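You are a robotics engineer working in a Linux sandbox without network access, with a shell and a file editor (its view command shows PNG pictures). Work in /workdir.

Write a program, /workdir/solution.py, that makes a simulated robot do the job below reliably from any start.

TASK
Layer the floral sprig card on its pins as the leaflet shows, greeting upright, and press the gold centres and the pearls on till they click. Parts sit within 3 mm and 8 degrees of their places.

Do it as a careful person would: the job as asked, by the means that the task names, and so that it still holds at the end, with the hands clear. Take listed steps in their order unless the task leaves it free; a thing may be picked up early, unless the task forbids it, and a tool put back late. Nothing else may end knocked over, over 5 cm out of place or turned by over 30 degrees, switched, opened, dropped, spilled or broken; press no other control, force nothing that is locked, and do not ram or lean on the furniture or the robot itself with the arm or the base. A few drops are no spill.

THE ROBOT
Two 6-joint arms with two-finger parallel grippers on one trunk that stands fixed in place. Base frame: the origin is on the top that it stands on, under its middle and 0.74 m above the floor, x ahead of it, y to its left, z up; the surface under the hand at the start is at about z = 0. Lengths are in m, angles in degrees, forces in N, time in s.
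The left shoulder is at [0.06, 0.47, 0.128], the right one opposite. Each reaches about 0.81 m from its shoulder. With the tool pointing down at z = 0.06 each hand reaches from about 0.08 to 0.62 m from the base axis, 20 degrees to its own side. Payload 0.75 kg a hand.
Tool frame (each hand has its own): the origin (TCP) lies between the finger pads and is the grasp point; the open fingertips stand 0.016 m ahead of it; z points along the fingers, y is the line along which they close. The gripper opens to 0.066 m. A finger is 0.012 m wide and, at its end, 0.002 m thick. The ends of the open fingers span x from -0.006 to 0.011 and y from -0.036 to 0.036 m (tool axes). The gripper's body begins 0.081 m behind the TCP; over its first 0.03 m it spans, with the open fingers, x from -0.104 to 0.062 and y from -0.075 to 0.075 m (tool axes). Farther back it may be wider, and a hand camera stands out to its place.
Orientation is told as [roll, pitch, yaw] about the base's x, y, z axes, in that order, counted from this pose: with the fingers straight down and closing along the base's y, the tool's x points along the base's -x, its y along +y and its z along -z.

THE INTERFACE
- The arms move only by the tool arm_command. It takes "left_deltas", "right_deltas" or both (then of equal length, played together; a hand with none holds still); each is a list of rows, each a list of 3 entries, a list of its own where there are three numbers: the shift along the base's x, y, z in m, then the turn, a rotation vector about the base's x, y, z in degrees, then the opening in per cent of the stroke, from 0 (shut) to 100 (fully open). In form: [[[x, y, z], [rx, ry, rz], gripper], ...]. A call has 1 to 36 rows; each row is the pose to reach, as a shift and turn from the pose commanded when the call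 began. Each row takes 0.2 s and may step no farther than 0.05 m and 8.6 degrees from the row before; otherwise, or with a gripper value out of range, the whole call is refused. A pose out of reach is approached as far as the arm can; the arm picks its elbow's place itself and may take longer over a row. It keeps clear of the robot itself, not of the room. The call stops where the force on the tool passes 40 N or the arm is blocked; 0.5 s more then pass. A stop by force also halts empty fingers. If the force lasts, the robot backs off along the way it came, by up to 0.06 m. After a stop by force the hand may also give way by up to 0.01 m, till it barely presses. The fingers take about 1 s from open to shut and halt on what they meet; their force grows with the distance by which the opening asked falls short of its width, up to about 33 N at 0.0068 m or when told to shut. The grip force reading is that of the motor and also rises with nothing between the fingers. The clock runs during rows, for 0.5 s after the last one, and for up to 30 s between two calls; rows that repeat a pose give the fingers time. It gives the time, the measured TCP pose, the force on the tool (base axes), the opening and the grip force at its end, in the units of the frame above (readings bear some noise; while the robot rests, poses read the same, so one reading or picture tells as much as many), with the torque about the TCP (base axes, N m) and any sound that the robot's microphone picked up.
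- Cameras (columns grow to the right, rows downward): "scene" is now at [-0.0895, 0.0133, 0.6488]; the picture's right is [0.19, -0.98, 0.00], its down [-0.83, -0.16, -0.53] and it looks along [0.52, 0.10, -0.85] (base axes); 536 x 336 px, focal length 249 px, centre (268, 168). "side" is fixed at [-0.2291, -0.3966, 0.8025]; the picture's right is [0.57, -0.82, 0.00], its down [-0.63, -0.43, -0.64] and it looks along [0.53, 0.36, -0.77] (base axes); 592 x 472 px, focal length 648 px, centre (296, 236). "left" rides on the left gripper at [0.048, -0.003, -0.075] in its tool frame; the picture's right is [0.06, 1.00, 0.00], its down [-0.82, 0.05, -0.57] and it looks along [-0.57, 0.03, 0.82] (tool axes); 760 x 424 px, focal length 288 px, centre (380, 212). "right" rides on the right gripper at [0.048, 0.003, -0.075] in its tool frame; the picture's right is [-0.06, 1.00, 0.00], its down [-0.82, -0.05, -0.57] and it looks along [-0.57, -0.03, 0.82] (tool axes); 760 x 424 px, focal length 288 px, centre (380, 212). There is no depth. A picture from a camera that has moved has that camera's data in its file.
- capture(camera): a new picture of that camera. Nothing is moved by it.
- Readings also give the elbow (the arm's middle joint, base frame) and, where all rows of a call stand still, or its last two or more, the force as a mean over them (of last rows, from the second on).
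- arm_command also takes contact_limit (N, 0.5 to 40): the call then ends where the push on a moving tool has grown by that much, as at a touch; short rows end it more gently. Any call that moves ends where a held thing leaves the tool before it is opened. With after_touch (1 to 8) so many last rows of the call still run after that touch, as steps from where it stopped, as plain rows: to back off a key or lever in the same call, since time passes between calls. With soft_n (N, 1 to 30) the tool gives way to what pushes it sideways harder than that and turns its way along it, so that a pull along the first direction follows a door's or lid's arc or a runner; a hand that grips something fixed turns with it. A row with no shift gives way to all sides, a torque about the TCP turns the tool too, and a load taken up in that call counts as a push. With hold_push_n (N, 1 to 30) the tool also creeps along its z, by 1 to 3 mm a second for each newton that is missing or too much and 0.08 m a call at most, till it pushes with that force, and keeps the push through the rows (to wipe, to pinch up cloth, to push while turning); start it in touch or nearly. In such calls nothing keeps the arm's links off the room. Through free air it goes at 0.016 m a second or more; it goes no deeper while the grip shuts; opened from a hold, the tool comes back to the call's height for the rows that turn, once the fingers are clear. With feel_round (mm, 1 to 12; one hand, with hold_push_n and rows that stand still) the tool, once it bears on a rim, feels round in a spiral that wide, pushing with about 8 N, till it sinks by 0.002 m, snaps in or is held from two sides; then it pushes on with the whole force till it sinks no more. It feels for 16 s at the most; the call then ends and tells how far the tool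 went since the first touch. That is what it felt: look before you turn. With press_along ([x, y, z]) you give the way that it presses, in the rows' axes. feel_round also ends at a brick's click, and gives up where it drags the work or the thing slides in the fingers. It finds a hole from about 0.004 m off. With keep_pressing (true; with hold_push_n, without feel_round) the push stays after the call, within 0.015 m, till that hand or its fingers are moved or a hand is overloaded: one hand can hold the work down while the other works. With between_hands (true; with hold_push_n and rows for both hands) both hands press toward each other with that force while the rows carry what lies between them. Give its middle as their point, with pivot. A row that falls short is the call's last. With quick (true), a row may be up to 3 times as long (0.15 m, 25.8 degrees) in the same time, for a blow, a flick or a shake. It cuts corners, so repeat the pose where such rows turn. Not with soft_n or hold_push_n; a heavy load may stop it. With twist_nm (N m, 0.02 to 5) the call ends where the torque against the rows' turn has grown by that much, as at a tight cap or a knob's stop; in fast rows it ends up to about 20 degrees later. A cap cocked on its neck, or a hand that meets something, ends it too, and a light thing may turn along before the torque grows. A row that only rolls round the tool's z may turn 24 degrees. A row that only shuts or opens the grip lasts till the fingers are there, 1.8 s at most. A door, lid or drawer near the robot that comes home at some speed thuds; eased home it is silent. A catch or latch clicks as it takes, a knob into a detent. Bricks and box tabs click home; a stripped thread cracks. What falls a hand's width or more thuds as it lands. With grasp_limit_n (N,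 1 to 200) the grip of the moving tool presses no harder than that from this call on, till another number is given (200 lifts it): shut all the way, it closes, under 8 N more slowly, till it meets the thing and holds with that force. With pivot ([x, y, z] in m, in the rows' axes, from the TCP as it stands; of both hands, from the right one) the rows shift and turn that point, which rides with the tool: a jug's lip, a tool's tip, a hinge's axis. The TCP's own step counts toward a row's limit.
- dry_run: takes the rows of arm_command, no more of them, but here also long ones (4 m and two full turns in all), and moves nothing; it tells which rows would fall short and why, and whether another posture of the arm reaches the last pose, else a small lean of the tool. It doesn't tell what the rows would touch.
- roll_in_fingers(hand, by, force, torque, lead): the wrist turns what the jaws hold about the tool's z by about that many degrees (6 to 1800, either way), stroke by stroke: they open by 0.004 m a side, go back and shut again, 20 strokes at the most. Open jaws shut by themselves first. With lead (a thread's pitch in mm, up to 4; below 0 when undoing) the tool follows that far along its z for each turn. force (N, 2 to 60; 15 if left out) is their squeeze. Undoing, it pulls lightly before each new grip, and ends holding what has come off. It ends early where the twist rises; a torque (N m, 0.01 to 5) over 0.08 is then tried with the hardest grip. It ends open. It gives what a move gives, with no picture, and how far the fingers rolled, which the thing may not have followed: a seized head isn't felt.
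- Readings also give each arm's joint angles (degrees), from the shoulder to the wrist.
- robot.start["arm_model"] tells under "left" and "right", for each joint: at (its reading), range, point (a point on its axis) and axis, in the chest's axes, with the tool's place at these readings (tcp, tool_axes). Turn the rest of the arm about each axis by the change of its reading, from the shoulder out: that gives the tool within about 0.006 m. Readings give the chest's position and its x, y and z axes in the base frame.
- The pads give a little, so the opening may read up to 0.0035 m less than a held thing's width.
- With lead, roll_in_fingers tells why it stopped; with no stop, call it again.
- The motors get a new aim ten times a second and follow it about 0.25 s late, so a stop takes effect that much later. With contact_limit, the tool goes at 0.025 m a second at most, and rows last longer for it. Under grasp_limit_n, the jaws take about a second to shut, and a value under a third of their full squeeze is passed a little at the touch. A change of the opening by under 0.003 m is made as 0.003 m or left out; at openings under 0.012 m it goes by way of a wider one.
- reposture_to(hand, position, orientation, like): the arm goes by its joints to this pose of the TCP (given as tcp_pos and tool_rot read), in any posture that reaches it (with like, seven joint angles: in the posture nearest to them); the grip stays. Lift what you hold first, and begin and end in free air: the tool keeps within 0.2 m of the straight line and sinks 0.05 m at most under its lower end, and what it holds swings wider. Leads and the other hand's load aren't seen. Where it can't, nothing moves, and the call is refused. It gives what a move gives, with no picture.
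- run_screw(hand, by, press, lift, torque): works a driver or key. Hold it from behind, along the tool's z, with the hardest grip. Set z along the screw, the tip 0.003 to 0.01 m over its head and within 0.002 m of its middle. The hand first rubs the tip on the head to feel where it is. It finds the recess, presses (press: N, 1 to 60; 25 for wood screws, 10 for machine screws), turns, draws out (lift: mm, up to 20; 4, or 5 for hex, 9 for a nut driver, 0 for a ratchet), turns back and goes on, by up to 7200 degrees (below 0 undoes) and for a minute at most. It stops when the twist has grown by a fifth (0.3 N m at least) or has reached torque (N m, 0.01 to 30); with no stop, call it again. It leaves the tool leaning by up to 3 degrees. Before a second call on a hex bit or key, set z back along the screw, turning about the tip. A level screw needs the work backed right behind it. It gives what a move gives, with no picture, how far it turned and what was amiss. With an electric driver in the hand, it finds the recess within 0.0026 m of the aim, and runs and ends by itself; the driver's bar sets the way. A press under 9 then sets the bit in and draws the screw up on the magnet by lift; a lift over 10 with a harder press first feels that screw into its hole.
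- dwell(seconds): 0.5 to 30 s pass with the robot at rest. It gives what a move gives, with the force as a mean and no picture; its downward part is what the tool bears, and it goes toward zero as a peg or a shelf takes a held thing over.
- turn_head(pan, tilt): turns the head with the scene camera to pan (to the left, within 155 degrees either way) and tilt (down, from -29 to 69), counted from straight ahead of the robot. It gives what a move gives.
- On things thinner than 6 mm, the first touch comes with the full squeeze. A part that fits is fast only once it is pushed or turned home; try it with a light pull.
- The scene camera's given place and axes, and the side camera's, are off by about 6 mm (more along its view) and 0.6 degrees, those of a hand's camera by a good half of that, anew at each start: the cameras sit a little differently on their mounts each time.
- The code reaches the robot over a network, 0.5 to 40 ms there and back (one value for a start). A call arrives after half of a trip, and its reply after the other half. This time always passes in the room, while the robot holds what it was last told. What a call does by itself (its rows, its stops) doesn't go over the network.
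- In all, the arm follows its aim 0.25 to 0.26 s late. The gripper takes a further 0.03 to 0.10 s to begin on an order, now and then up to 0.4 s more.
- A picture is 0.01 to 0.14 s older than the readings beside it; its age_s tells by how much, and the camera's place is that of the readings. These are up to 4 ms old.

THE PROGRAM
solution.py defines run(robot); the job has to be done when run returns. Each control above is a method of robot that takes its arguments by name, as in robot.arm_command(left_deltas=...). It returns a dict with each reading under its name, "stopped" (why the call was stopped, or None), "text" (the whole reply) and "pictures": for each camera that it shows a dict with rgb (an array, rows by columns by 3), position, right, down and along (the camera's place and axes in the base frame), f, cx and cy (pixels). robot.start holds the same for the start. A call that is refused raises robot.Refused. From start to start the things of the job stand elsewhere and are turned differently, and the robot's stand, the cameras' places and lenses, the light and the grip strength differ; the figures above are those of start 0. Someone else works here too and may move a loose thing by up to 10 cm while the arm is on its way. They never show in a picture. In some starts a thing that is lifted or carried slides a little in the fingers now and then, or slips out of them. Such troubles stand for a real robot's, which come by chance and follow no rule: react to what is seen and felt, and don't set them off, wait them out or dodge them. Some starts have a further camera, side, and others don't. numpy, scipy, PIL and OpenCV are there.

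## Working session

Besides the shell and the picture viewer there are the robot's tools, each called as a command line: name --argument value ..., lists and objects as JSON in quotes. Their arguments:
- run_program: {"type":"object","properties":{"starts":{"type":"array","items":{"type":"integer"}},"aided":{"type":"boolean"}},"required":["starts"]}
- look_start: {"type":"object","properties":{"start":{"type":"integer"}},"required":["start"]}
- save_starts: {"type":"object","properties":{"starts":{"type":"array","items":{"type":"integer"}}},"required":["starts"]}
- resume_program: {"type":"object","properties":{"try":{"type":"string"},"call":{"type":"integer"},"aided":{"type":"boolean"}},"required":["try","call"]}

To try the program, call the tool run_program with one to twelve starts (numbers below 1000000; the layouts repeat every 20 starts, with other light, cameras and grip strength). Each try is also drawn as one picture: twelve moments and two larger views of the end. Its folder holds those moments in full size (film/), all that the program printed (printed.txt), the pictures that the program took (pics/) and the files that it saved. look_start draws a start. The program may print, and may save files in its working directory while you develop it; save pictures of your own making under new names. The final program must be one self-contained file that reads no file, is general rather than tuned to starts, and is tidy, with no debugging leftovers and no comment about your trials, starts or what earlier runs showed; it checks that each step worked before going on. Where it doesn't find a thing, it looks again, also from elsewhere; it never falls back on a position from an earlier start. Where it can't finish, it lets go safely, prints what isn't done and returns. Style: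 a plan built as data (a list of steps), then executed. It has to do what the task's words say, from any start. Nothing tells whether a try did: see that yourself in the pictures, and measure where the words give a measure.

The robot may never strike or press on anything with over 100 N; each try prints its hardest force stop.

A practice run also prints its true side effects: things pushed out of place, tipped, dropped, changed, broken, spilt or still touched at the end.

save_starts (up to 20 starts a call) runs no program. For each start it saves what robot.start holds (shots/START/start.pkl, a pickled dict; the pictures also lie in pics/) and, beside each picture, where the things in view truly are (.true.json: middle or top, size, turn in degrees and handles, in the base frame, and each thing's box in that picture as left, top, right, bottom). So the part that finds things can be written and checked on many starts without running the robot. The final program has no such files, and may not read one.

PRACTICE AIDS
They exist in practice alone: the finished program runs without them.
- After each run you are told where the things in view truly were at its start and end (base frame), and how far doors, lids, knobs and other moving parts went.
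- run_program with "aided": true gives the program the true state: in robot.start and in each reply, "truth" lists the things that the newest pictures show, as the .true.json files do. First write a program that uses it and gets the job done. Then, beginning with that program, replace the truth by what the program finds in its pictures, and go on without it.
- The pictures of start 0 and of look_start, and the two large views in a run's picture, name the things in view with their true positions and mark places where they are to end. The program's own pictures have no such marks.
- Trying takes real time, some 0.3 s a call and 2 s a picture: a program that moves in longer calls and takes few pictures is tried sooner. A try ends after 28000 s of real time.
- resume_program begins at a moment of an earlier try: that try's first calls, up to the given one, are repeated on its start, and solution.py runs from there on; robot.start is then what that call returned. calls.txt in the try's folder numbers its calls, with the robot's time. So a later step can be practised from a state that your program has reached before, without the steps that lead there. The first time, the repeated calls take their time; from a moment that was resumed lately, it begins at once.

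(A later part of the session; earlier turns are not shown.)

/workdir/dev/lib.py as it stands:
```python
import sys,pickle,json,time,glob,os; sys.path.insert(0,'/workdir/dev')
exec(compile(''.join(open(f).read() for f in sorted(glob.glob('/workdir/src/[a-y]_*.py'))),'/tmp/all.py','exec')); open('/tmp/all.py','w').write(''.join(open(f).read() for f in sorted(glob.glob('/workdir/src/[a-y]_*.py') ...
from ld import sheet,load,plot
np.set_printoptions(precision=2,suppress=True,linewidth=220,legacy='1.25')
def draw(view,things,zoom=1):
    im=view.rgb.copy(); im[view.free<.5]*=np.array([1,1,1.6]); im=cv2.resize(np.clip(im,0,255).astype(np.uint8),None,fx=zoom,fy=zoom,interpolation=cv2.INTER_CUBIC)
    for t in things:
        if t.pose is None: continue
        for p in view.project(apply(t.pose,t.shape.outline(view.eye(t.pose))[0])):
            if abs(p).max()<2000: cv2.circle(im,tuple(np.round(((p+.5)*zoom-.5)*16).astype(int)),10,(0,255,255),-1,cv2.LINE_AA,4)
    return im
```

run_program --starts '[49,50,37,53,58,59,60,61,63,65,68,69]'

```text
start 49: the program ran to its end; ended at 801 s after 642 calls; force stops 0; side effects: none; picture: runs/052_start49/film.png
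truly, at the start (base frame, m): inked panel middle [0.148, 0.22, 0.024], turned -90.0 degrees; sprig stem middle [0.275, 0.223, 0.023], turned -90.0 degrees; leaf pair middle [0.293, -0.305, 0.022], turned -90.0 degrees; large pink blossom middle [0.205, -0.227, 0.026], turned -90.0 degrees; small pink blossom middle [0.117, -0.156, 0.025], turned -90.0 degrees; leaf pair middle [0.205, -0.305, 0.022], turned -90.0 degrees; large orange blossom middle [0.117, -0.227, 0.026], turned -90.0 degrees; small orange blossom middle [0.293, -0.156, 0.025], turned -90.0 degrees; leaf pair middle [0.117, -0.305, 0.022], turned -90.0 degrees; large yellow blossom middle [0.293, -0.227, 0.026], turned -90.0 degrees; small yellow blossom middle [0.205, -0.156, 0.025], turned -90.0 degrees; greeting banner middle [0.316, -0.01, 0.025], turned -90.0 degrees; gold flower centre middle [0.318, -0.093, 0.016], turned 10.0 degrees; gold flower centre middle [0.26, 0.04, 0.016], turned -90.0 degrees; gold flower centre middle [0.326, 0.094, 0.016], turned -4.0 degrees; white pearl middle [0.26, -0.06, 0.015], turned -90.0 degrees
truly, at the end (base frame, m): inked panel middle [0.157, -0.011, 0.015], turned -90.0 degrees; sprig stem middle [0.158, -0.01, 0.018], turned -90.0 degrees; large pink blossom middle [0.162, 0.031, 0.026], turned -89.0 degrees; small pink blossom middle [0.163, 0.032, 0.029], turned -53.0 degrees; leaf pair middle [0.179, -0.012, 0.02], turned 173.0 degrees; large orange blossom middle [0.179, -0.014, 0.026], turned -71.0 degrees; small orange blossom middle [0.178, -0.013, 0.029], turned -107.0 degrees; leaf pair middle [0.165, -0.057, 0.02], turned -26.0 degrees; large yellow blossom middle [0.166, -0.058, 0.026], turned -56.0 degrees; small yellow blossom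 middle [0.165, -0.058, 0.029], turned -90.0 degrees; greeting banner middle [0.115, -0.011, 0.019], turned -90.0 degrees; gold flower centre middle [0.178, -0.013, 0.036], turned 16.0 degrees; gold flower centre middle [0.165, -0.057, 0.036], turned -142.0 degrees; gold flower centre middle [0.162, 0.032, 0.036], turned -17.0 degrees; white pearl middle [0.115, -0.052, 0.027], turned -148.0 degrees; white pearl middle [0.115, 0.03, 0.027], turned 102.0 degrees
centre (yellow pin): it is not where it was
calls 642 pics 163 real 1256 cpu 50

start 50: the program ran to its end; ended at 871 s after 688 calls; force stops 0; side effects: none; picture: runs/052_start50/film.png
truly, at the start (base frame, m): inked panel middle [0.248, 0.22, 0.024], turned -90.0 degrees; sprig stem middle [0.375, 0.223, 0.023], turned -90.0 degrees; leaf pair middle [0.393, -0.305, 0.022], turned -90.0 degrees; large pink blossom middle [0.305, -0.227, 0.026], turned -90.0 degrees; small pink blossom middle [0.217, -0.156, 0.025], turned -90.0 degrees; leaf pair middle [0.305, -0.305, 0.022], turned -90.0 degrees; large orange blossom middle [0.217, -0.227, 0.026], turned -90.0 degrees; small orange blossom middle [0.393, -0.156, 0.025], turned -90.0 degrees; leaf pair middle [0.217, -0.305, 0.022], turned -90.0 degrees; large yellow blossom middle [0.393, -0.227, 0.026], turned -90.0 degrees; small yellow blossom middle [0.305, -0.156, 0.025], turned -90.0 degrees; greeting banner middle [0.416, -0.01, 0.025], turned -90.0 degrees; gold flower centre middle [0.392, -0.11, 0.016], turned 36.0 degrees; gold flower centre middle [0.36, 0.04, 0.016], turned -90.0 degrees; gold flower centre middle [0.353, -0.048, 0.016], turned 127.0 degrees; white pearl middle [0.411, 0.084, 0.015], turned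 68.0 degrees
truly, at the end (base frame, m): inked panel middle [0.257, -0.011, 0.015], turned -91.0 degrees; sprig stem middle [0.257, -0.009, 0.018], turned -90.0 degrees; leaf pair middle [0.262, 0.033, 0.02], turned -162.0 degrees; large pink blossom middle [0.262, 0.031, 0.026], turned -90.0 degrees; small pink blossom middle [0.263, 0.033, 0.029], turned 17.0 degrees; leaf pair middle [0.278, -0.013, 0.02], turned 172.0 degrees; large orange blossom middle [0.278, -0.013, 0.026], turned -70.0 degrees; small orange blossom middle [0.277, -0.013, 0.029], turned -106.0 degrees; leaf pair middle [0.265, -0.057, 0.02], turned 155.0 degrees; large yellow blossom middle [0.266, -0.057, 0.026], turned -55.0 degrees; small yellow blossom middle [0.265, -0.057, 0.029], turned -90.0 degrees; greeting banner middle [0.214, -0.011, 0.019], turned -90.0 degrees; gold flower centre middle [0.262, 0.033, 0.036], turned 77.0 degrees; gold flower centre middle [0.278, -0.012, 0.036], turned -148.0 degrees; gold flower centre middle [0.265, -0.056, 0.036], turned 148.0 degrees; white pearl middle [0.215, 0.031, 0.027], turned 50.0 degrees
calls 688 pics 160 real 1355 cpu 44

start 37: the program ran to its end; ended at 852 s after 669 calls; force stops 0; side effects: none; picture: runs/052_start37/film.png
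truly, at the start (base frame, m): inked panel middle [0.198, 0.22, 0.024], turned -90.0 degrees; sprig stem middle [0.325, 0.223, 0.023], turned -90.0 degrees; leaf pair middle [0.343, -0.305, 0.022], turned -90.0 degrees; large pink blossom middle [0.255, -0.227, 0.026], turned -90.0 degrees; small pink blossom middle [0.167, -0.156, 0.025], turned -90.0 degrees; leaf pair middle [0.255, -0.305, 0.022], turned -90.0 degrees; large orange blossom middle [0.167, -0.227, 0.026], turned -90.0 degrees; small orange blossom middle [0.343, -0.156, 0.025], turned -90.0 degrees; leaf pair middle [0.167, -0.305, 0.022], turned -90.0 degrees; large yellow blossom middle [0.343, -0.227, 0.026], turned -90.0 degrees; small yellow blossom middle [0.255, -0.156, 0.025], turned -90.0 degrees; greeting banner middle [0.366, -0.01, 0.025], turned -90.0 degrees; gold flower centre middle [0.31, 0.09, 0.016], turned -90.0 degrees; gold flower centre middle [0.38, -0.086, 0.016], turned -4.0 degrees; gold flower centre middle [0.384, 0.116, 0.016], turned 64.0 degrees; white pearl middle [0.364, 0.061, 0.015], turned -107.0 degrees
truly, at the end (base frame, m): inked panel middle [0.208, -0.011, 0.015], turned -90.0 degrees; sprig stem middle [0.208, -0.01, 0.018], turned -90.0 degrees; leaf pair middle [0.212, 0.032, 0.02], turned -162.0 degrees; large pink blossom middle [0.212, 0.032, 0.026], turned -89.0 degrees; small pink blossom middle [0.212, 0.032, 0.029], turned -126.0 degrees; leaf pair middle [0.228, -0.013, 0.02], turned 172.0 degrees; large orange blossom middle [0.228, -0.014, 0.026], turned -72.0 degrees; small orange blossom middle [0.228, -0.013, 0.029], turned -107.0 degrees; leaf pair middle [0.215, -0.056, 0.02], turned 155.0 degrees; large yellow blossom middle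 [0.216, -0.057, 0.026], turned -55.0 degrees; small yellow blossom middle [0.215, -0.057, 0.029], turned -89.0 degrees; greeting banner middle [0.165, -0.01, 0.019], turned -90.0 degrees; gold flower centre middle [0.215, -0.056, 0.036], turned -127.0 degrees; gold flower centre middle [0.228, -0.012, 0.036], turned -18.0 degrees; gold flower centre middle [0.212, 0.033, 0.036], turned 119.0 degrees; white pearl middle [0.165, -0.051, 0.027], turned -23.0 degrees
centre (pink pin): it is not where it was
calls 669 pics 163 real 1305 cpu 52

start 53: the program ran to its end; ended at 443 s after 348 calls; force stops 13, the hardest at 62 N; side effects: none; picture: runs/052_start53/film.png
truly, at the start (base frame, m): inked panel middle [0.198, 0.22, 0.024], turned -90.0 degrees; sprig stem middle [0.325, 0.223, 0.023], turned -90.0 degrees; leaf pair middle [0.343, -0.305, 0.022], turned -90.0 degrees; large pink blossom middle [0.255, -0.227, 0.026], turned -90.0 degrees; small pink blossom middle [0.167, -0.156, 0.025], turned -90.0 degrees; leaf pair middle [0.255, -0.305, 0.022], turned -90.0 degrees; large orange blossom middle [0.167, -0.227, 0.026], turned -90.0 degrees; small orange blossom middle [0.343, -0.156, 0.025], turned -90.0 degrees; leaf pair middle [0.167, -0.305, 0.022], turned -90.0 degrees; large yellow blossom middle [0.343, -0.227, 0.026], turned -90.0 degrees; small yellow blossom middle [0.255, -0.156, 0.025], turned -90.0 degrees; greeting banner middle [0.366, -0.01, 0.025], turned -90.0 degrees; gold flower centre middle [0.31, 0.09, 0.016], turned -90.0 degrees; gold flower centre middle [0.367, -0.088, 0.016], turned 81.0 degrees; gold flower centre middle [0.31, -0.01, 0.016], turned -90.0 degrees; white pearl middle [0.386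, -0.18, 0.015], turned 102.0 degrees
truly, at the end (base frame, m): inked panel middle [0.207, -0.01, 0.015], turned -90.0 degrees; sprig stem middle [0.208, -0.009, 0.018], turned -90.0 degrees; leaf pair middle [0.212, 0.032, 0.02], turned -160.0 degrees; large pink blossom middle [0.255, -0.227, 0.026], turned -90.0 degrees; small pink blossom middle [0.167, -0.156, 0.025], turned -90.0 degrees; leaf pair middle [0.228, -0.013, 0.02], turned 173.0 degrees; large orange blossom middle [0.167, -0.227, 0.026], turned -90.0 degrees; small orange blossom middle [0.343, -0.156, 0.025], turned -90.0 degrees; leaf pair middle [0.182, -0.311, 0.01], turned -125.0 degrees; large yellow blossom middle [0.343, -0.227, 0.026], turned -90.0 degrees; small yellow blossom middle [0.255, -0.156, 0.025], turned -90.0 degrees; greeting banner middle [0.366, -0.01, 0.025], turned -90.0 degrees; gold flower centre middle [0.31, 0.09, 0.016], turned -90.0 degrees; gold flower centre middle [0.367, -0.088, 0.016], turned 81.0 degrees; gold flower centre middle [0.31, -0.01, 0.016], turned -90.0 degrees; white pearl middle [0.386, -0.18, 0.015], turned 102.0 degrees
leaves (yellow pin): the right arm was stopped: stopped in row 2 (righ
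leaves (yellow pin): it is not where it was
leaves (yellow pin): the right arm was stopped: stopped in row 4 (righ
leaves (yellow pin): the right arm was stopped: stopped in row 4 (righ
leaves (yellow pin): the right arm was stopped: stopped in row 4 (righ
leaves (yellow pin): the right arm was stopped: stopped in row 4 (righ
leaves (yellow pin): the right arm was stopped: stopped in row 4 (righ
leaves (yellow pin): the right arm was stopped: stopped in row 4 (righ
leaves (yellow pin): the right arm was stopped: stopped in row 4 (righ
leaves (yellow pin): the right arm was stopped: stopped in row 4 (righ
leaves (yellow pin): the right arm was stopped: stopped in row 4 (righ
leaves (yellow pin): the right arm was stopped: stopped in row 4 (righ
leaves (yellow pin): the right arm was stopped: stopped in row 4 (righ
leaves (yellow pin): the right arm was stopped: stopped in row 4 (righ
leaves (yellow pin): the right arm was stopped: stopped in row 4 (righ
Gave up: leaves (yellow pin) failed 15 times. Not done: leaves (yellow
calls 348 pics 64 real 628 cpu 22

start 58: the program ran to its end; ended at 848 s after 670 calls; force stops 0; side effects: none; picture: runs/052_start58/film.png
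truly, at the start (base frame, m): inked panel middle [0.198, 0.22, 0.024], turned -90.0 degrees; sprig stem middle [0.325, 0.223, 0.023], turned -90.0 degrees; leaf pair middle [0.343, -0.305, 0.022], turned -90.0 degrees; large pink blossom middle [0.255, -0.227, 0.026], turned -90.0 degrees; small pink blossom middle [0.167, -0.156, 0.025], turned -90.0 degrees; leaf pair middle [0.255, -0.305, 0.022], turned -90.0 degrees; large orange blossom middle [0.167, -0.227, 0.026], turned -90.0 degrees; small orange blossom middle [0.343, -0.156, 0.025], turned -90.0 degrees; leaf pair middle [0.167, -0.305, 0.022], turned -90.0 degrees; large yellow blossom middle [0.343, -0.227, 0.026], turned -90.0 degrees; small yellow blossom middle [0.255, -0.156, 0.025], turned -90.0 degrees; greeting banner middle [0.366, -0.01, 0.025], turned -90.0 degrees; gold flower centre middle [0.378, 0.2, 0.016], turned -23.0 degrees; gold flower centre middle [0.355, -0.116, 0.016], turned -9.0 degrees; gold flower centre middle [0.387, -0.091, 0.016], turned -51.0 degrees; white pearl middle [0.374, 0.096, 0.015], turned -157.0 degrees
truly, at the end (base frame, m): inked panel middle [0.207, -0.01, 0.015], turned -90.0 degrees; sprig stem middle [0.208, -0.01, 0.018], turned -90.0 degrees; leaf pair middle [0.212, 0.032, 0.02], turned -162.0 degrees; large pink blossom middle [0.212, 0.031, 0.026], turned -89.0 degrees; small pink blossom middle [0.213, 0.031, 0.029], turned -52.0 degrees; leaf pair middle [0.228, -0.013, 0.02], turned 172.0 degrees; large orange blossom middle [0.228, -0.014, 0.026], turned -70.0 degrees; small orange blossom middle [0.227, -0.013, 0.029], turned -179.0 degrees; leaf pair middle [0.215, -0.057, 0.02], turned -26.0 degrees; large yellow blossom middle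 [0.216, -0.058, 0.026], turned -54.0 degrees; small yellow blossom middle [0.216, -0.057, 0.029], turned -18.0 degrees; greeting banner middle [0.165, -0.011, 0.019], turned -90.0 degrees; gold flower centre middle [0.215, -0.057, 0.036], turned 13.0 degrees; gold flower centre middle [0.212, 0.032, 0.036], turned -107.0 degrees; white pearl middle [0.165, 0.03, 0.027], turned -138.0 degrees; white pearl middle [0.165, -0.052, 0.027], turned 116.0 degrees
pearl (right pin): it is not where it was
calls 670 pics 165 real 1288 cpu 52

start 59: the program ran to its end; ended at 836 s after 667 calls; force stops 0; side effects: none; picture: runs/052_start59/film.png
truly, at the start (base frame, m): inked panel middle [0.198, 0.22, 0.024], turned -90.0 degrees; sprig stem middle [0.325, 0.223, 0.023], turned -90.0 degrees; leaf pair middle [0.343, -0.305, 0.022], turned -90.0 degrees; large pink blossom middle [0.255, -0.227, 0.026], turned -90.0 degrees; small pink blossom middle [0.167, -0.156, 0.025], turned -90.0 degrees; leaf pair middle [0.255, -0.305, 0.022], turned -90.0 degrees; large orange blossom middle [0.167, -0.227, 0.026], turned -90.0 degrees; small orange blossom middle [0.343, -0.156, 0.025], turned -90.0 degrees; leaf pair middle [0.167, -0.305, 0.022], turned -90.0 degrees; large yellow blossom middle [0.343, -0.227, 0.026], turned -90.0 degrees; small yellow blossom middle [0.255, -0.156, 0.025], turned -90.0 degrees; greeting banner middle [0.366, -0.01, 0.025], turned -90.0 degrees; gold flower centre middle [0.375, 0.177, 0.016], turned 104.0 degrees; gold flower centre middle [0.382, 0.068, 0.016], turned 81.0 degrees; gold flower centre middle [0.334, -0.092, 0.016], turned 108.0 degrees; white pearl middle [0.384, -0.163, 0.015], turned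 177.0 degrees
truly, at the end (base frame, m): inked panel middle [0.207, -0.011, 0.015], turned -90.0 degrees; sprig stem middle [0.208, -0.01, 0.018], turned -90.0 degrees; leaf pair middle [0.212, 0.032, 0.02], turned -160.0 degrees; large pink blossom middle [0.212, 0.031, 0.026], turned -89.0 degrees; small pink blossom middle [0.213, 0.032, 0.029], turned -54.0 degrees; leaf pair middle [0.228, -0.012, 0.02], turned 174.0 degrees; large orange blossom middle [0.229, -0.014, 0.026], turned -70.0 degrees; small orange blossom middle [0.229, -0.013, 0.029], turned -36.0 degrees; leaf pair middle [0.215, -0.056, 0.02], turned -25.0 degrees; large yellow blossom middle [0.216, -0.057, 0.026], turned -56.0 degrees; small yellow blossom middle [0.216, -0.057, 0.029], turned -92.0 degrees; greeting banner middle [0.165, -0.011, 0.019], turned -90.0 degrees; gold flower centre middle [0.228, -0.012, 0.036], turned 48.0 degrees; gold flower centre middle [0.212, 0.032, 0.036], turned 114.0 degrees; gold flower centre middle [0.216, -0.056, 0.036], turned 135.0 degrees; white pearl middle [0.165, 0.03, 0.027], turned 42.0 degrees
calls 667 pics 157 real 1259 cpu 43

start 60: the program ran to its end; ended at 870 s after 698 calls; force stops 0; side effects: none; picture: runs/052_start60/film.png
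truly, at the start (base frame, m): inked panel middle [0.198, 0.22, 0.024], turned -90.0 degrees; sprig stem middle [0.325, 0.223, 0.023], turned -90.0 degrees; leaf pair middle [0.343, -0.305, 0.022], turned -90.0 degrees; large pink blossom middle [0.255, -0.227, 0.026], turned -90.0 degrees; small pink blossom middle [0.167, -0.156, 0.025], turned -90.0 degrees; leaf pair middle [0.255, -0.305, 0.022], turned -90.0 degrees; large orange blossom middle [0.167, -0.227, 0.026], turned -90.0 degrees; small orange blossom middle [0.343, -0.156, 0.025], turned -90.0 degrees; leaf pair middle [0.167, -0.305, 0.022], turned -90.0 degrees; large yellow blossom middle [0.343, -0.227, 0.026], turned -90.0 degrees; small yellow blossom middle [0.255, -0.156, 0.025], turned -90.0 degrees; greeting banner middle [0.366, -0.01, 0.025], turned -90.0 degrees; gold flower centre middle [0.355, -0.097, 0.016], turned 70.0 degrees; gold flower centre middle [0.387, -0.114, 0.016], turned -179.0 degrees; gold flower centre middle [0.31, -0.01, 0.016], turned -90.0 degrees; white pearl middle [0.38, 0.124, 0.015], turned 123.0 degrees
truly, at the end (base frame, m): inked panel middle [0.207, -0.009, 0.015], turned -90.0 degrees; sprig stem middle [0.208, -0.008, 0.018], turned -90.0 degrees; leaf pair middle [0.212, 0.033, 0.02], turned -162.0 degrees; large pink blossom middle [0.213, 0.032, 0.026], turned -89.0 degrees; small pink blossom middle [0.212, 0.033, 0.029], turned -124.0 degrees; leaf pair middle [0.229, -0.012, 0.02], turned 172.0 degrees; large orange blossom middle [0.228, -0.012, 0.026], turned -71.0 degrees; small orange blossom middle [0.228, -0.013, 0.029], turned -107.0 degrees; leaf pair middle [0.215, -0.055, 0.02], turned -25.0 degrees; large yellow blossom middle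 [0.216, -0.056, 0.026], turned -56.0 degrees; small yellow blossom middle [0.216, -0.055, 0.029], turned 54.0 degrees; greeting banner middle [0.165, -0.01, 0.019], turned -90.0 degrees; gold flower centre middle [0.228, -0.012, 0.036], turned 81.0 degrees; gold flower centre middle [0.212, 0.033, 0.036], turned 103.0 degrees; gold flower centre middle [0.215, -0.056, 0.036], turned -114.0 degrees; white pearl middle [0.165, 0.031, 0.027], turned 127.0 degrees
pearl (right pin): it is not where it was
calls 698 pics 166 real 1294 cpu 48

start 61: the program ran to its end; ended at 840 s after 660 calls; force stops 0; side effects: none; picture: runs/052_start61/film.png
truly, at the start (base frame, m): inked panel middle [0.198, 0.22, 0.024], turned -90.0 degrees; sprig stem middle [0.325, 0.223, 0.023], turned -90.0 degrees; leaf pair middle [0.343, -0.305, 0.022], turned -90.0 degrees; large pink blossom middle [0.255, -0.227, 0.026], turned -90.0 degrees; small pink blossom middle [0.167, -0.156, 0.025], turned -90.0 degrees; leaf pair middle [0.255, -0.305, 0.022], turned -90.0 degrees; large orange blossom middle [0.167, -0.227, 0.026], turned -90.0 degrees; small orange blossom middle [0.343, -0.156, 0.025], turned -90.0 degrees; leaf pair middle [0.167, -0.305, 0.022], turned -90.0 degrees; large yellow blossom middle [0.343, -0.227, 0.026], turned -90.0 degrees; small yellow blossom middle [0.255, -0.156, 0.025], turned -90.0 degrees; greeting banner middle [0.366, -0.01, 0.025], turned -90.0 degrees; gold flower centre middle [0.385, 0.162, 0.016], turned 162.0 degrees; gold flower centre middle [0.31, 0.04, 0.016], turned -90.0 degrees; gold flower centre middle [0.31, -0.01, 0.016], turned -90.0 degrees; white pearl middle [0.31, -0.06, 0.015], turned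 -90.0 degrees
truly, at the end (base frame, m): inked panel middle [0.207, -0.01, 0.015], turned -90.0 degrees; sprig stem middle [0.208, -0.01, 0.018], turned -90.0 degrees; leaf pair middle [0.212, 0.032, 0.02], turned -162.0 degrees; large pink blossom middle [0.212, 0.031, 0.026], turned -90.0 degrees; small pink blossom middle [0.213, 0.031, 0.029], turned -55.0 degrees; leaf pair middle [0.228, -0.012, 0.02], turned 171.0 degrees; large orange blossom middle [0.229, -0.013, 0.026], turned -71.0 degrees; small orange blossom middle [0.228, -0.014, 0.029], turned -108.0 degrees; leaf pair middle [0.215, -0.056, 0.02], turned -25.0 degrees; large yellow blossom middle [0.216, -0.058, 0.026], turned -54.0 degrees; small yellow blossom middle [0.215, -0.058, 0.029], turned -90.0 degrees; greeting banner middle [0.165, -0.011, 0.019], turned -90.0 degrees; gold flower centre middle [0.212, 0.032, 0.036], turned -156.0 degrees; gold flower centre middle [0.228, -0.013, 0.036], turned -144.0 degrees; gold flower centre middle [0.215, -0.057, 0.036], turned -91.0 degrees; white pearl middle [0.165, -0.052, 0.027], turned -68.0 degrees
calls 660 pics 158 real 1264 cpu 43

start 63: the program ran to its end; ended at 841 s after 662 calls; force stops 0; side effects: none; picture: runs/052_start63/film.png
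truly, at the start (base frame, m): inked panel middle [0.198, 0.22, 0.024], turned -90.0 degrees; sprig stem middle [0.325, 0.223, 0.023], turned -90.0 degrees; leaf pair middle [0.343, -0.305, 0.022], turned -90.0 degrees; large pink blossom middle [0.255, -0.227, 0.026], turned -90.0 degrees; small pink blossom middle [0.167, -0.156, 0.025], turned -90.0 degrees; leaf pair middle [0.255, -0.305, 0.022], turned -90.0 degrees; large orange blossom middle [0.167, -0.227, 0.026], turned -90.0 degrees; small orange blossom middle [0.343, -0.156, 0.025], turned -90.0 degrees; leaf pair middle [0.167, -0.305, 0.022], turned -90.0 degrees; large yellow blossom middle [0.343, -0.227, 0.026], turned -90.0 degrees; small yellow blossom middle [0.255, -0.156, 0.025], turned -90.0 degrees; greeting banner middle [0.366, -0.01, 0.025], turned -90.0 degrees; gold flower centre middle [0.31, 0.09, 0.016], turned -90.0 degrees; gold flower centre middle [0.367, 0.114, 0.016], turned 158.0 degrees; gold flower centre middle [0.364, -0.09, 0.016], turned 161.0 degrees; white pearl middle [0.384, -0.061, 0.015], turned 115.0 degrees
truly, at the end (base frame, m): inked panel middle [0.207, -0.011, 0.015], turned -90.0 degrees; sprig stem middle [0.208, -0.01, 0.018], turned -90.0 degrees; leaf pair middle [0.212, 0.032, 0.02], turned -162.0 degrees; large pink blossom middle [0.212, 0.031, 0.026], turned -90.0 degrees; small pink blossom middle [0.213, 0.031, 0.029], turned -54.0 degrees; leaf pair middle [0.228, -0.012, 0.02], turned 173.0 degrees; large orange blossom middle [0.229, -0.014, 0.026], turned -71.0 degrees; small orange blossom middle [0.228, -0.013, 0.029], turned -107.0 degrees; leaf pair middle [0.215, -0.057, 0.02], turned -26.0 degrees; large yellow blossom middle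 [0.216, -0.057, 0.026], turned -56.0 degrees; small yellow blossom middle [0.216, -0.056, 0.029], turned 54.0 degrees; greeting banner middle [0.165, -0.011, 0.019], turned -90.0 degrees; gold flower centre middle [0.216, -0.056, 0.036], turned -128.0 degrees; gold flower centre middle [0.213, 0.033, 0.036], turned -38.0 degrees; gold flower centre middle [0.229, -0.012, 0.036], turned 132.0 degrees; white pearl middle [0.166, -0.051, 0.027], turned 179.0 degrees
stem: it missed its pins
calls 662 pics 160 real 1263 cpu 44

start 65: the program ran to its end; ended at 1051 s after 801 calls; force stops 0; side effects: none; picture: runs/052_start65/film.png
truly, at the start (base frame, m): inked panel middle [0.298, 0.22, 0.024], turned -90.0 degrees; sprig stem middle [0.425, 0.223, 0.023], turned -90.0 degrees; leaf pair middle [0.443, -0.305, 0.022], turned -90.0 degrees; large pink blossom middle [0.355, -0.227, 0.026], turned -90.0 degrees; small pink blossom middle [0.267, -0.156, 0.025], turned -90.0 degrees; leaf pair middle [0.355, -0.305, 0.022], turned -90.0 degrees; large orange blossom middle [0.267, -0.227, 0.026], turned -90.0 degrees; small orange blossom middle [0.443, -0.156, 0.025], turned -90.0 degrees; leaf pair middle [0.267, -0.305, 0.022], turned -90.0 degrees; large yellow blossom middle [0.443, -0.227, 0.026], turned -90.0 degrees; small yellow blossom middle [0.355, -0.156, 0.025], turned -90.0 degrees; greeting banner middle [0.466, -0.01, 0.025], turned -90.0 degrees; gold flower centre middle [0.476, 0.102, 0.016], turned 167.0 degrees; gold flower centre middle [0.41, 0.04, 0.016], turned -90.0 degrees; gold flower centre middle [0.41, -0.01, 0.016], turned -90.0 degrees; white pearl middle [0.471, -0.108, 0.015], turned 172.0 degrees
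truly, at the end (base frame, m): inked panel middle [0.307, -0.011, 0.015], turned -90.0 degrees; sprig stem middle [0.308, -0.01, 0.018], turned -90.0 degrees; leaf pair middle [0.312, 0.032, 0.02], turned -163.0 degrees; large pink blossom middle [0.313, 0.031, 0.026], turned -89.0 degrees; small pink blossom middle [0.313, 0.032, 0.029], turned -56.0 degrees; leaf pair middle [0.328, -0.013, 0.02], turned 172.0 degrees; large orange blossom middle [0.328, -0.012, 0.026], turned 145.0 degrees; small orange blossom middle [0.329, -0.013, 0.029], turned -35.0 degrees; leaf pair middle [0.315, -0.057, 0.02], turned 156.0 degrees; large yellow blossom middle [0.316, -0.057, 0.026], turned -55.0 degrees; small yellow blossom middle [0.315, -0.058, 0.029], turned -89.0 degrees; greeting banner middle [0.265, -0.011, 0.019], turned -90.0 degrees; gold flower centre middle [0.312, 0.033, 0.036], turned -149.0 degrees; gold flower centre middle [0.315, -0.056, 0.036], turned -127.0 degrees; gold flower centre middle [0.328, -0.012, 0.036], turned -32.0 degrees; white pearl middle [0.265, 0.031, 0.027], turned 171.0 degrees
centre (pink pin): it has to be taken anew
calls 801 pics 184 real 1494 cpu 64

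start 68: the program ran to its end; ended at 903 s after 691 calls; force stops 0; side effects: none; picture: runs/052_start68/film.png
truly, at the start (base frame, m): inked panel middle [0.148, 0.22, 0.024], turned -90.0 degrees; sprig stem middle [0.275, 0.223, 0.023], turned -90.0 degrees; leaf pair middle [0.293, -0.305, 0.022], turned -90.0 degrees; large pink blossom middle [0.205, -0.227, 0.026], turned -90.0 degrees; small pink blossom middle [0.117, -0.156, 0.025], turned -90.0 degrees; leaf pair middle [0.205, -0.305, 0.022], turned -90.0 degrees; large orange blossom middle [0.117, -0.227, 0.026], turned -90.0 degrees; small orange blossom middle [0.293, -0.156, 0.025], turned -90.0 degrees; leaf pair middle [0.117, -0.305, 0.022], turned -90.0 degrees; large yellow blossom middle [0.293, -0.227, 0.026], turned -90.0 degrees; small yellow blossom middle [0.205, -0.156, 0.025], turned -90.0 degrees; greeting banner middle [0.316, -0.01, 0.025], turned -90.0 degrees; gold flower centre middle [0.26, 0.09, 0.016], turned -90.0 degrees; gold flower centre middle [0.314, 0.077, 0.016], turned -137.0 degrees; gold flower centre middle [0.326, -0.098, 0.016], turned 10.0 degrees; white pearl middle [0.334, -0.05, 0.015], turned 33.0 degrees
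truly, at the end (base frame, m): inked panel middle [0.157, -0.01, 0.015], turned -90.0 degrees; sprig stem middle [0.158, -0.01, 0.018], turned -90.0 degrees; leaf pair middle [0.162, 0.032, 0.02], turned -163.0 degrees; large pink blossom middle [0.162, 0.031, 0.026], turned -91.0 degrees; small pink blossom middle [0.161, 0.031, 0.029], turned -125.0 degrees; leaf pair middle [0.178, -0.013, 0.02], turned 172.0 degrees; large orange blossom middle [0.179, -0.014, 0.026], turned -71.0 degrees; small orange blossom middle [0.178, -0.013, 0.029], turned -109.0 degrees; leaf pair middle [0.165, -0.057, 0.02], turned -25.0 degrees; large yellow blossom middle [0.167, -0.057, 0.026], turned -55.0 degrees; small yellow blossom middle [0.167, -0.056, 0.029], turned -18.0 degrees; greeting banner middle [0.115, -0.011, 0.019], turned -90.0 degrees; gold flower centre middle [0.165, -0.056, 0.036], turned -28.0 degrees; gold flower centre middle [0.178, -0.012, 0.036], turned 169.0 degrees; gold flower centre middle [0.162, 0.033, 0.036], turned -25.0 degrees; white pearl middle [0.115, 0.031, 0.027], turned -64.0 degrees
centre (pink pin): it is not where it was
pearl (right pin): it is not where it was
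calls 691 pics 169 real 1349 cpu 61

start 69: the program ran to its end; ended at 781 s after 629 calls; force stops 0; side effects: none; picture: runs/052_start69/film.png
truly, at the start (base frame, m): inked panel middle [0.148, 0.22, 0.024], turned -90.0 degrees; sprig stem middle [0.275, 0.223, 0.023], turned -90.0 degrees; leaf pair middle [0.293, -0.305, 0.022], turned -90.0 degrees; large pink blossom middle [0.205, -0.227, 0.026], turned -90.0 degrees; small pink blossom middle [0.117, -0.156, 0.025], turned -90.0 degrees; leaf pair middle [0.205, -0.305, 0.022], turned -90.0 degrees; large orange blossom middle [0.117, -0.227, 0.026], turned -90.0 degrees; small orange blossom middle [0.293, -0.156, 0.025], turned -90.0 degrees; leaf pair middle [0.117, -0.305, 0.022], turned -90.0 degrees; large yellow blossom middle [0.293, -0.227, 0.026], turned -90.0 degrees; small yellow blossom middle [0.205, -0.156, 0.025], turned -90.0 degrees; greeting banner middle [0.316, -0.01, 0.025], turned -90.0 degrees; gold flower centre middle [0.318, -0.093, 0.016], turned 10.0 degrees; gold flower centre middle [0.26, 0.04, 0.016], turned -90.0 degrees; gold flower centre middle [0.326, 0.094, 0.016], turned -4.0 degrees; white pearl middle [0.26, -0.06, 0.015], turned -90.0 degrees
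truly, at the end (base frame, m): inked panel middle [0.157, -0.011, 0.015], turned -90.0 degrees; sprig stem middle [0.158, -0.009, 0.018], turned -90.0 degrees; leaf pair middle [0.162, 0.032, 0.02], turned -162.0 degrees; large pink blossom middle [0.162, 0.031, 0.026], turned -89.0 degrees; small pink blossom middle [0.163, 0.032, 0.029], turned -53.0 degrees; leaf pair middle [0.178, -0.013, 0.02], turned 172.0 degrees; large orange blossom middle [0.179, -0.013, 0.026], turned -72.0 degrees; small orange blossom middle [0.179, -0.013, 0.029], turned -37.0 degrees; leaf pair middle [0.165, -0.056, 0.02], turned -25.0 degrees; large yellow blossom middle [0.166, -0.057, 0.026], turned -55.0 degrees; small yellow blossom middle [0.165, -0.058, 0.029], turned -91.0 degrees; greeting banner middle [0.115, -0.011, 0.019], turned -90.0 degrees; gold flower centre middle [0.178, -0.012, 0.036], turned -5.0 degrees; gold flower centre middle [0.165, -0.056, 0.036], turned -114.0 degrees; gold flower centre middle [0.162, 0.033, 0.036], turned -19.0 degrees; white pearl middle [0.115, -0.051, 0.027], turned -67.0 degrees
calls 629 pics 153 real 1197 cpu 38
```

```bash
cd /workdir; grep -n "PLACED leaves" runs/052_start53/log.txt | cut -c1-80; awk '/PLACED leaves/{n++} n>=2' runs/052_start53/log.txt | head -60 | cut -c1-330
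```

```text
89:PLACED leaves 3 [ 0.3 -0.   0.4] 1.9 truth []
111:PLACED leaves 2 [ 0.5 -0.3  0.2] 0.5 truth []
PLACED leaves 2 [ 0.5 -0.3  0.2] 0.5 truth []
leaves (orange pin): done
CHECKPOINT 166 step 4 clock 240.0
 grasp leaves 1 right at [294.1 -42.4  21. ] yaw 0 lean 0 width 13.8
   examine large orange True 80 85 moved [-0.5  1.9  0. ] to [215.6 -40.6  21. ] [-0.   0.  -0.2]
   examine leaves 1 True 95 96 moved [0.2 1.9 0. ] to [294.3 -40.6  21. ] [ 0.  0. -0.]
  look 43 call 168 r at [294. -45.  54.] innov [-0.09 -0.99 -0.04] hits 779 / 989
   examine leaves 1 True 95 96 moved [0. 0. 0.] to [294.3 -40.6  21. ] [ 0.  0. -0.]
  look 44 call 171 r at [293. -40.  25.] innov [ 0.07 -0.13 -0.11] hits 385 / 448
  settle False xy [1.5 0.8] z [-5.9 -1. ] rot [ 0.1  0.7 -0.2] F [-1. -1.  4.]
  settle True xy [0.8 0.5] z [-1.  -0.5] rot [ 0.4  0.5 -0.1] F [ 1. -2. -1.]
  squeezed (6, -52.24999999999999) opening 12.9 pinch 7.7
   call 177 ['stopped in row 2 (right hand): the held thing left the tool; the commanded pose is now the measured one']
leaves (yellow pin): the right arm was stopped: stopped in row 2 (right hand): the held thing left the tool; the commanded pose is now the measured one
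  TROUBLE truth []
CHECKPOINT 177 step 4 clock 258.2
  settle True xy [0.  1.2 1.6 1.2 1.3 1.5 1.2 0.9 1.9] z [18.6 11.6  5.2 -3.  -3.3 -3.  -2.5 -2.5 -2.4] rot [ 0.6 -0.7 -0.3] F [-1. -1. -1.]
CHECKPOINT 186 step 4 clock 267.2
 grasp leaves 1 right at [294.3 -40.6  21. ] yaw 0 lean 0 width 13.8
   examine leaves 1 False 0 0 moved [0. 0. 0.] to [294.3 -40.6  21. ] [0. 0. 0.]
  look 45 call 189 r at [294. -39.  56.] innov [ 0.08  0.29 -0.08] hits 689 / 905
   examine leaves 1 False 0 0 moved [0. 0. 0.] to [294.3 -40.6  21. ] [0. 0. 0.]
leaves (yellow pin): it is not where it was
  TROUBLE truth []
CHECKPOINT 189 step 4 clock 269.9
CHECKPOINT 189 step 4 clock 269.9
  look 46 call 192 r at [327. -59.  98.] innov [0.88 0.31 1.11] hits 1081 / 1400
  look 47 call 194 r at [267. -24.  98.] innov [-0.55  0.44 -0.35] hits 1071 / 1277
   locate leaves 1 [294. -41.] True [300.9 -25.    9. ] up [ 0. -0.  1.] yaw 145 (0.1, 0.1) truth [] cpu 9
 grasp leaves 1 right at [300.9 -25.    9. ] yaw -35 lean 0 width 13.8
  look 48 call 196 r at [301. -22.  46.] innov [-0.43 -0.12  0.2 ] hits 682 / 861
   examine leaves 1 True 94 96 moved [-0.  0.  0.] to [300.3 -25.1   9.1] [ -0.   -0.  144.5]
   call 198 ['stopped in row 4 (right hand): the force on the tool passed its limit at 49 N (the readings are from after the stop); the commanded pose is now the measured one']
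leaves (yellow pin): the right arm was stopped: stopped in row 4 (right hand): the force on the tool passed its limit at 49 N (the readings are from after the stop); the commanded pose is now the measured one
  TROUBLE truth []
CHECKPOINT 198 step 4 clock 288.7
  settle True xy [0.  0.8 0.7 1.2 0.4] z [15.5 10.7  7.   3.  -0.8] rot [-1.6 -2.1  0. ] F [-2.  1. -6.]
CHECKPOINT 203 step 4 clock 293.8
 grasp leaves 1 right at [300.3 -25.1   9.1] yaw -36 lean 0 width 13.8
  look 49 call 206 r at [300. -25.  45.] innov [0.05 0.01 0.03] hits 723 / 873
   examine leaves 1 True 94 96 moved [ 0. -0.  0.] to [300.4 -25.1   9.1] [ -0.   -0.  144.5]
   call 208 ['stopped in row 4 (right hand): the force on the tool passed its limit at 58 N (the readings are from after the stop); the commanded pose is now the measured one']
leaves (yellow pin): the right arm was stopped: stopped in row 4 (right hand): the force on the tool passed its limit at 58 N (the readings are from after the stop); the commanded pose is now the measured one
  TROUBLE truth []
CHECKPOINT 208 step 4 clock 299.1
  settle True xy [0.  0.6 0.4 0.8 0.7] z [15.8 12.4  8.8  5.1  2. ] rot [-1.4 -1.6  0.6] F [-2.  2. -5.]
CHECKPOINT 213 step 4 clock 304.1
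 grasp leaves 1 right at [300.4 -25.1   9.1] yaw -36 lean 0 width 13.8
  look 50 call 217 r at [301. -25.  44.] innov [-0.08  0.2   0.09] hits 730 / 889
   examine leaves 1 True 95 96 moved [ 0. -0.  0.] to [300.4 -25.2   9.1] [ -0.   -0.  144.5]
   call 219 ['stopped in row 4 (right hand): the force on the tool passed its limit at 57 N (the readings are from after the stop); the commanded pose is now the measured one']
leaves (yellow pin): the right arm was stopped: stopped in row 4 (right hand): the force on the tool passed its limit at 57 N (the readings are from after the stop); the commanded pose is now the measured one
  TROUBLE truth []
CHECKPOINT 219 step 4 clock 310.2
  settle True xy [0.  1.6 1.5 1.7 1.1] z [15.8 11.9  7.6  5.   1.7] rot [-1.6 -1.6  1.4] F [-1.  2. -7.]
CHECKPOINT 224 step 4 clock 315.1
 grasp leaves 1 right at [300.4 -25.2   9.1] yaw -36 lean 0 width 13.8
  look 51 call 228 r at [300. -26.  44.] innov [ 0.24 -0.17 -0.17] hits 726 / 892
   examine leaves 1 True 93 96 moved [-0. -0.  0.] to [300.3 -25.2   9.1] [ -0.   -0.  144.5]
   call 230 ['stopped in row 4 (right hand): the force on the tool passed its limit at 46 N (the readings are from after the stop); the commanded pose is now the measured one']
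```

```bash
cd /workdir; python3 dev/show.py 052_start53 44 45 46 48 cols=2; grep -h "squeezed" runs/052_start*/log.txt | awk '{k=$2 sprintf("%.0f",$3); a[k]=a[k]" "$5"/"$7} END{for(k in a) print k, a[k]}' | sort | cut -c1-420; cat dev/show.py | head -30
```

```text
(12,33  32.5/0.0 32.8/1.4 31.9/1.8 32.1/1.4 32.4/1.2 32.4/1.4 31.9/1.2 32.6/1.9 32.1/1.5 32.8/1.4 32.2/0.8
(12,38  38.0/1.0 38.1/1.1 38.0/1.2 37.4/1.3 37.8/1.1 38.1/1.6 37.5/1.2 38.2/1.3 37.6/0.9 38.3/0.8 38.4/0.8
(20,)0  pinch/ pinch/ pinch/ pinch/ pinch/ pinch/ pinch/ pinch/ pinch/ pinch/ pinch/ pinch/
(20,5  10.9/19.6 10.9/19.1 10.9/20.6 10.9/20.3 11.1/19.2 11.3/15.9 11.2/15.6 11.0/16.7 11.1/19.5 10.8/17.8 11.1/19.1 11.1/18.9 10.9/15.9 10.9/17.3 11.0/19.7 11.0/19.9 11.0/17.4 11.0/20.0 11.0/18.5 11.0/18.3 11.2/18.3 10.9/19.0
(20,6  12.0/17.6 12.2/17.7 12.2/17.3 11.8/18.1 12.0/16.3 12.0/17.0 12.0/19.1 12.1/19.3 12.0/18.6 12.0/18.6 12.2/17.3 12.0/18.3 12.0/18.7 11.7/20.2 12.0/18.9 12.0/17.1 12.3/15.8 11.7/18.2 11.8/16.5 12.0/17.6 11.8/15.9 12.2/18.0 11.8/17.7 12.2/18.4 12.1/18.9 11.4/20.7 12.1/18.6 12.1/18.3 12.1/17.6 12.1/17.9 11.9/17.8 11.8/17.1 11.8/16.4 11.8/17.0
(6,-35  28.6/5.0 28.8/4.9 29.3/4.1 29.5/3.5 29.4/3.6 28.8/5.6 28.3/5.6 28.8/4.5 29.3/4.2 28.3/5.4 28.6/4.3
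(6,-39  25.2/4.7 25.8/4.0 25.5/5.4 25.6/5.2 25.5/5.6 25.8/4.5 25.8/4.5 25.6/5.0 25.5/5.1 25.4/4.3 24.9/6.7
(6,-42  22.5/4.7 22.7/4.2 22.4/6.2 22.4/5.7 22.8/5.1 22.5/5.1 22.7/4.4 22.4/6.7 22.4/5.8 22.3/6.0 22.4/5.1
(6,-52  14.1/4.0 14.1/6.0 14.1/6.1 14.0/6.2 14.0/5.3 14.0/6.4 14.0/6.2 13.9/7.1 13.8/8.5 13.9/7.5 14.2/3.8 12.9/7.7 13.9/7.1 13.9/6.2 13.9/6.5 14.1/4.1 14.1/4.9 13.8/6.9 14.1/6.2 14.1/7.0 14.1/4.9 14.0/7.4 14.0/5.7 14.0/5.7 13.9/7.8 13.9/6.6 13.9/7.2 14.1/6.5 13.9/6.5 14.1/3.3 14.0/4.9 13.9/8.1 13.8/8.3 14.0/4.0 14.0/7.3 14.0/7.5
(7,-33  30.7/5.8 30.8/5.6 31.2/4.8 31.2/5.8 30.9/5.7 30.9/6.1 30.5/5.8 31.2/5.4 31.0/6.1 30.2/6.3 30.2/7.2
(7,-52  14.1/5.1 14.0/5.1 14.0/6.5 13.9/8.9 13.9/8.8 13.8/7.6 14.1/6.1 14.0/7.6 14.1/6.8 13.9/8.8 13.8/8.6 14.0/7.7
(8,-48  17.4/6.7 17.4/6.3 17.4/8.6 17.5/7.5 17.4/6.8 17.4/6.9 17.4/6.7 17.4/8.0 17.6/6.1 17.4/8.1 17.4/7.5
exec(open('/workdir/dev/lib.py').read())
def mkview(st,after=True):
    pic={**st['pic'],'rgb':cv2.imdecode(st['pic']['rgb'],1)}
    hand=st['after'] if after else st['hand']
    v=View(pic,st['grey'],hand@st['mount']); v.hide_fingers(hand,st['opening'])
    v.balance(BARE_MAT); T=kit()
    for n,t in T.items():
        if n in st['things']:
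            t.pose=st['things_after'][n] if after else st['things'][n][0]; t.doubt=st['things'][n][1]; t.placed=st['things'][n][2]
    if st['held']: T[st['held']].pose=hand@(st['grip_after'] if after else st['grip'])
    if st['held']: t=T[st['held']]; t.shape=t.shape.gripped(unit(st['grip_after'][1,:3]*[1,1,0]),st.get('squash',1))
    if st.get('ring'): T['ring']=Thing('ring','ink',Ink(*st['ring'][0]),PANEL_TOP,*st['ring'][1:])
    for side,(h,held,grip,w) in st.get('other_after',{}).items():
        if side!=st['side'] and held: T[held].pose=h@grip
    return v,T
if __name__=='__main__':
    looks,moves=load(sys.argv[1]); ims=[]
    opts=dict(a.split('=') for a in sys.argv[2:] if '=' in a); z=float(opts.get('z',1)); crop=eval(opts.get('crop','None'))
    for k in [int(a) for a in sys.argv[2:] if '=' not in a]:
        v,T=mkview(looks[k])
        if opts.get('raw'): v.free[:]=1; T={}
        im=draw(v,T.values(),z)
        if not opts.get('raw'):
            for p in PINS.values():
                px=v.project(np.array([p]))[0]
                if abs(px).max()<2000: cv2.circle(im,tuple(np.round(((px+.5)*z-.5)*16).astype(int)),24,(0,0,255),-1,cv2.LINE_AA,4)
        if crop: im=im[int(crop[1]*z):int(crop[3]*z),int(crop[0]*z):int(crop[2]*z)].copy()
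        cv2.putText(im,str(k),(5,22),0,.8,(255,0,0),2); ims.append(im)
    sheet(ims,'s',int(opts.get('cols',2)),rot=False)
```

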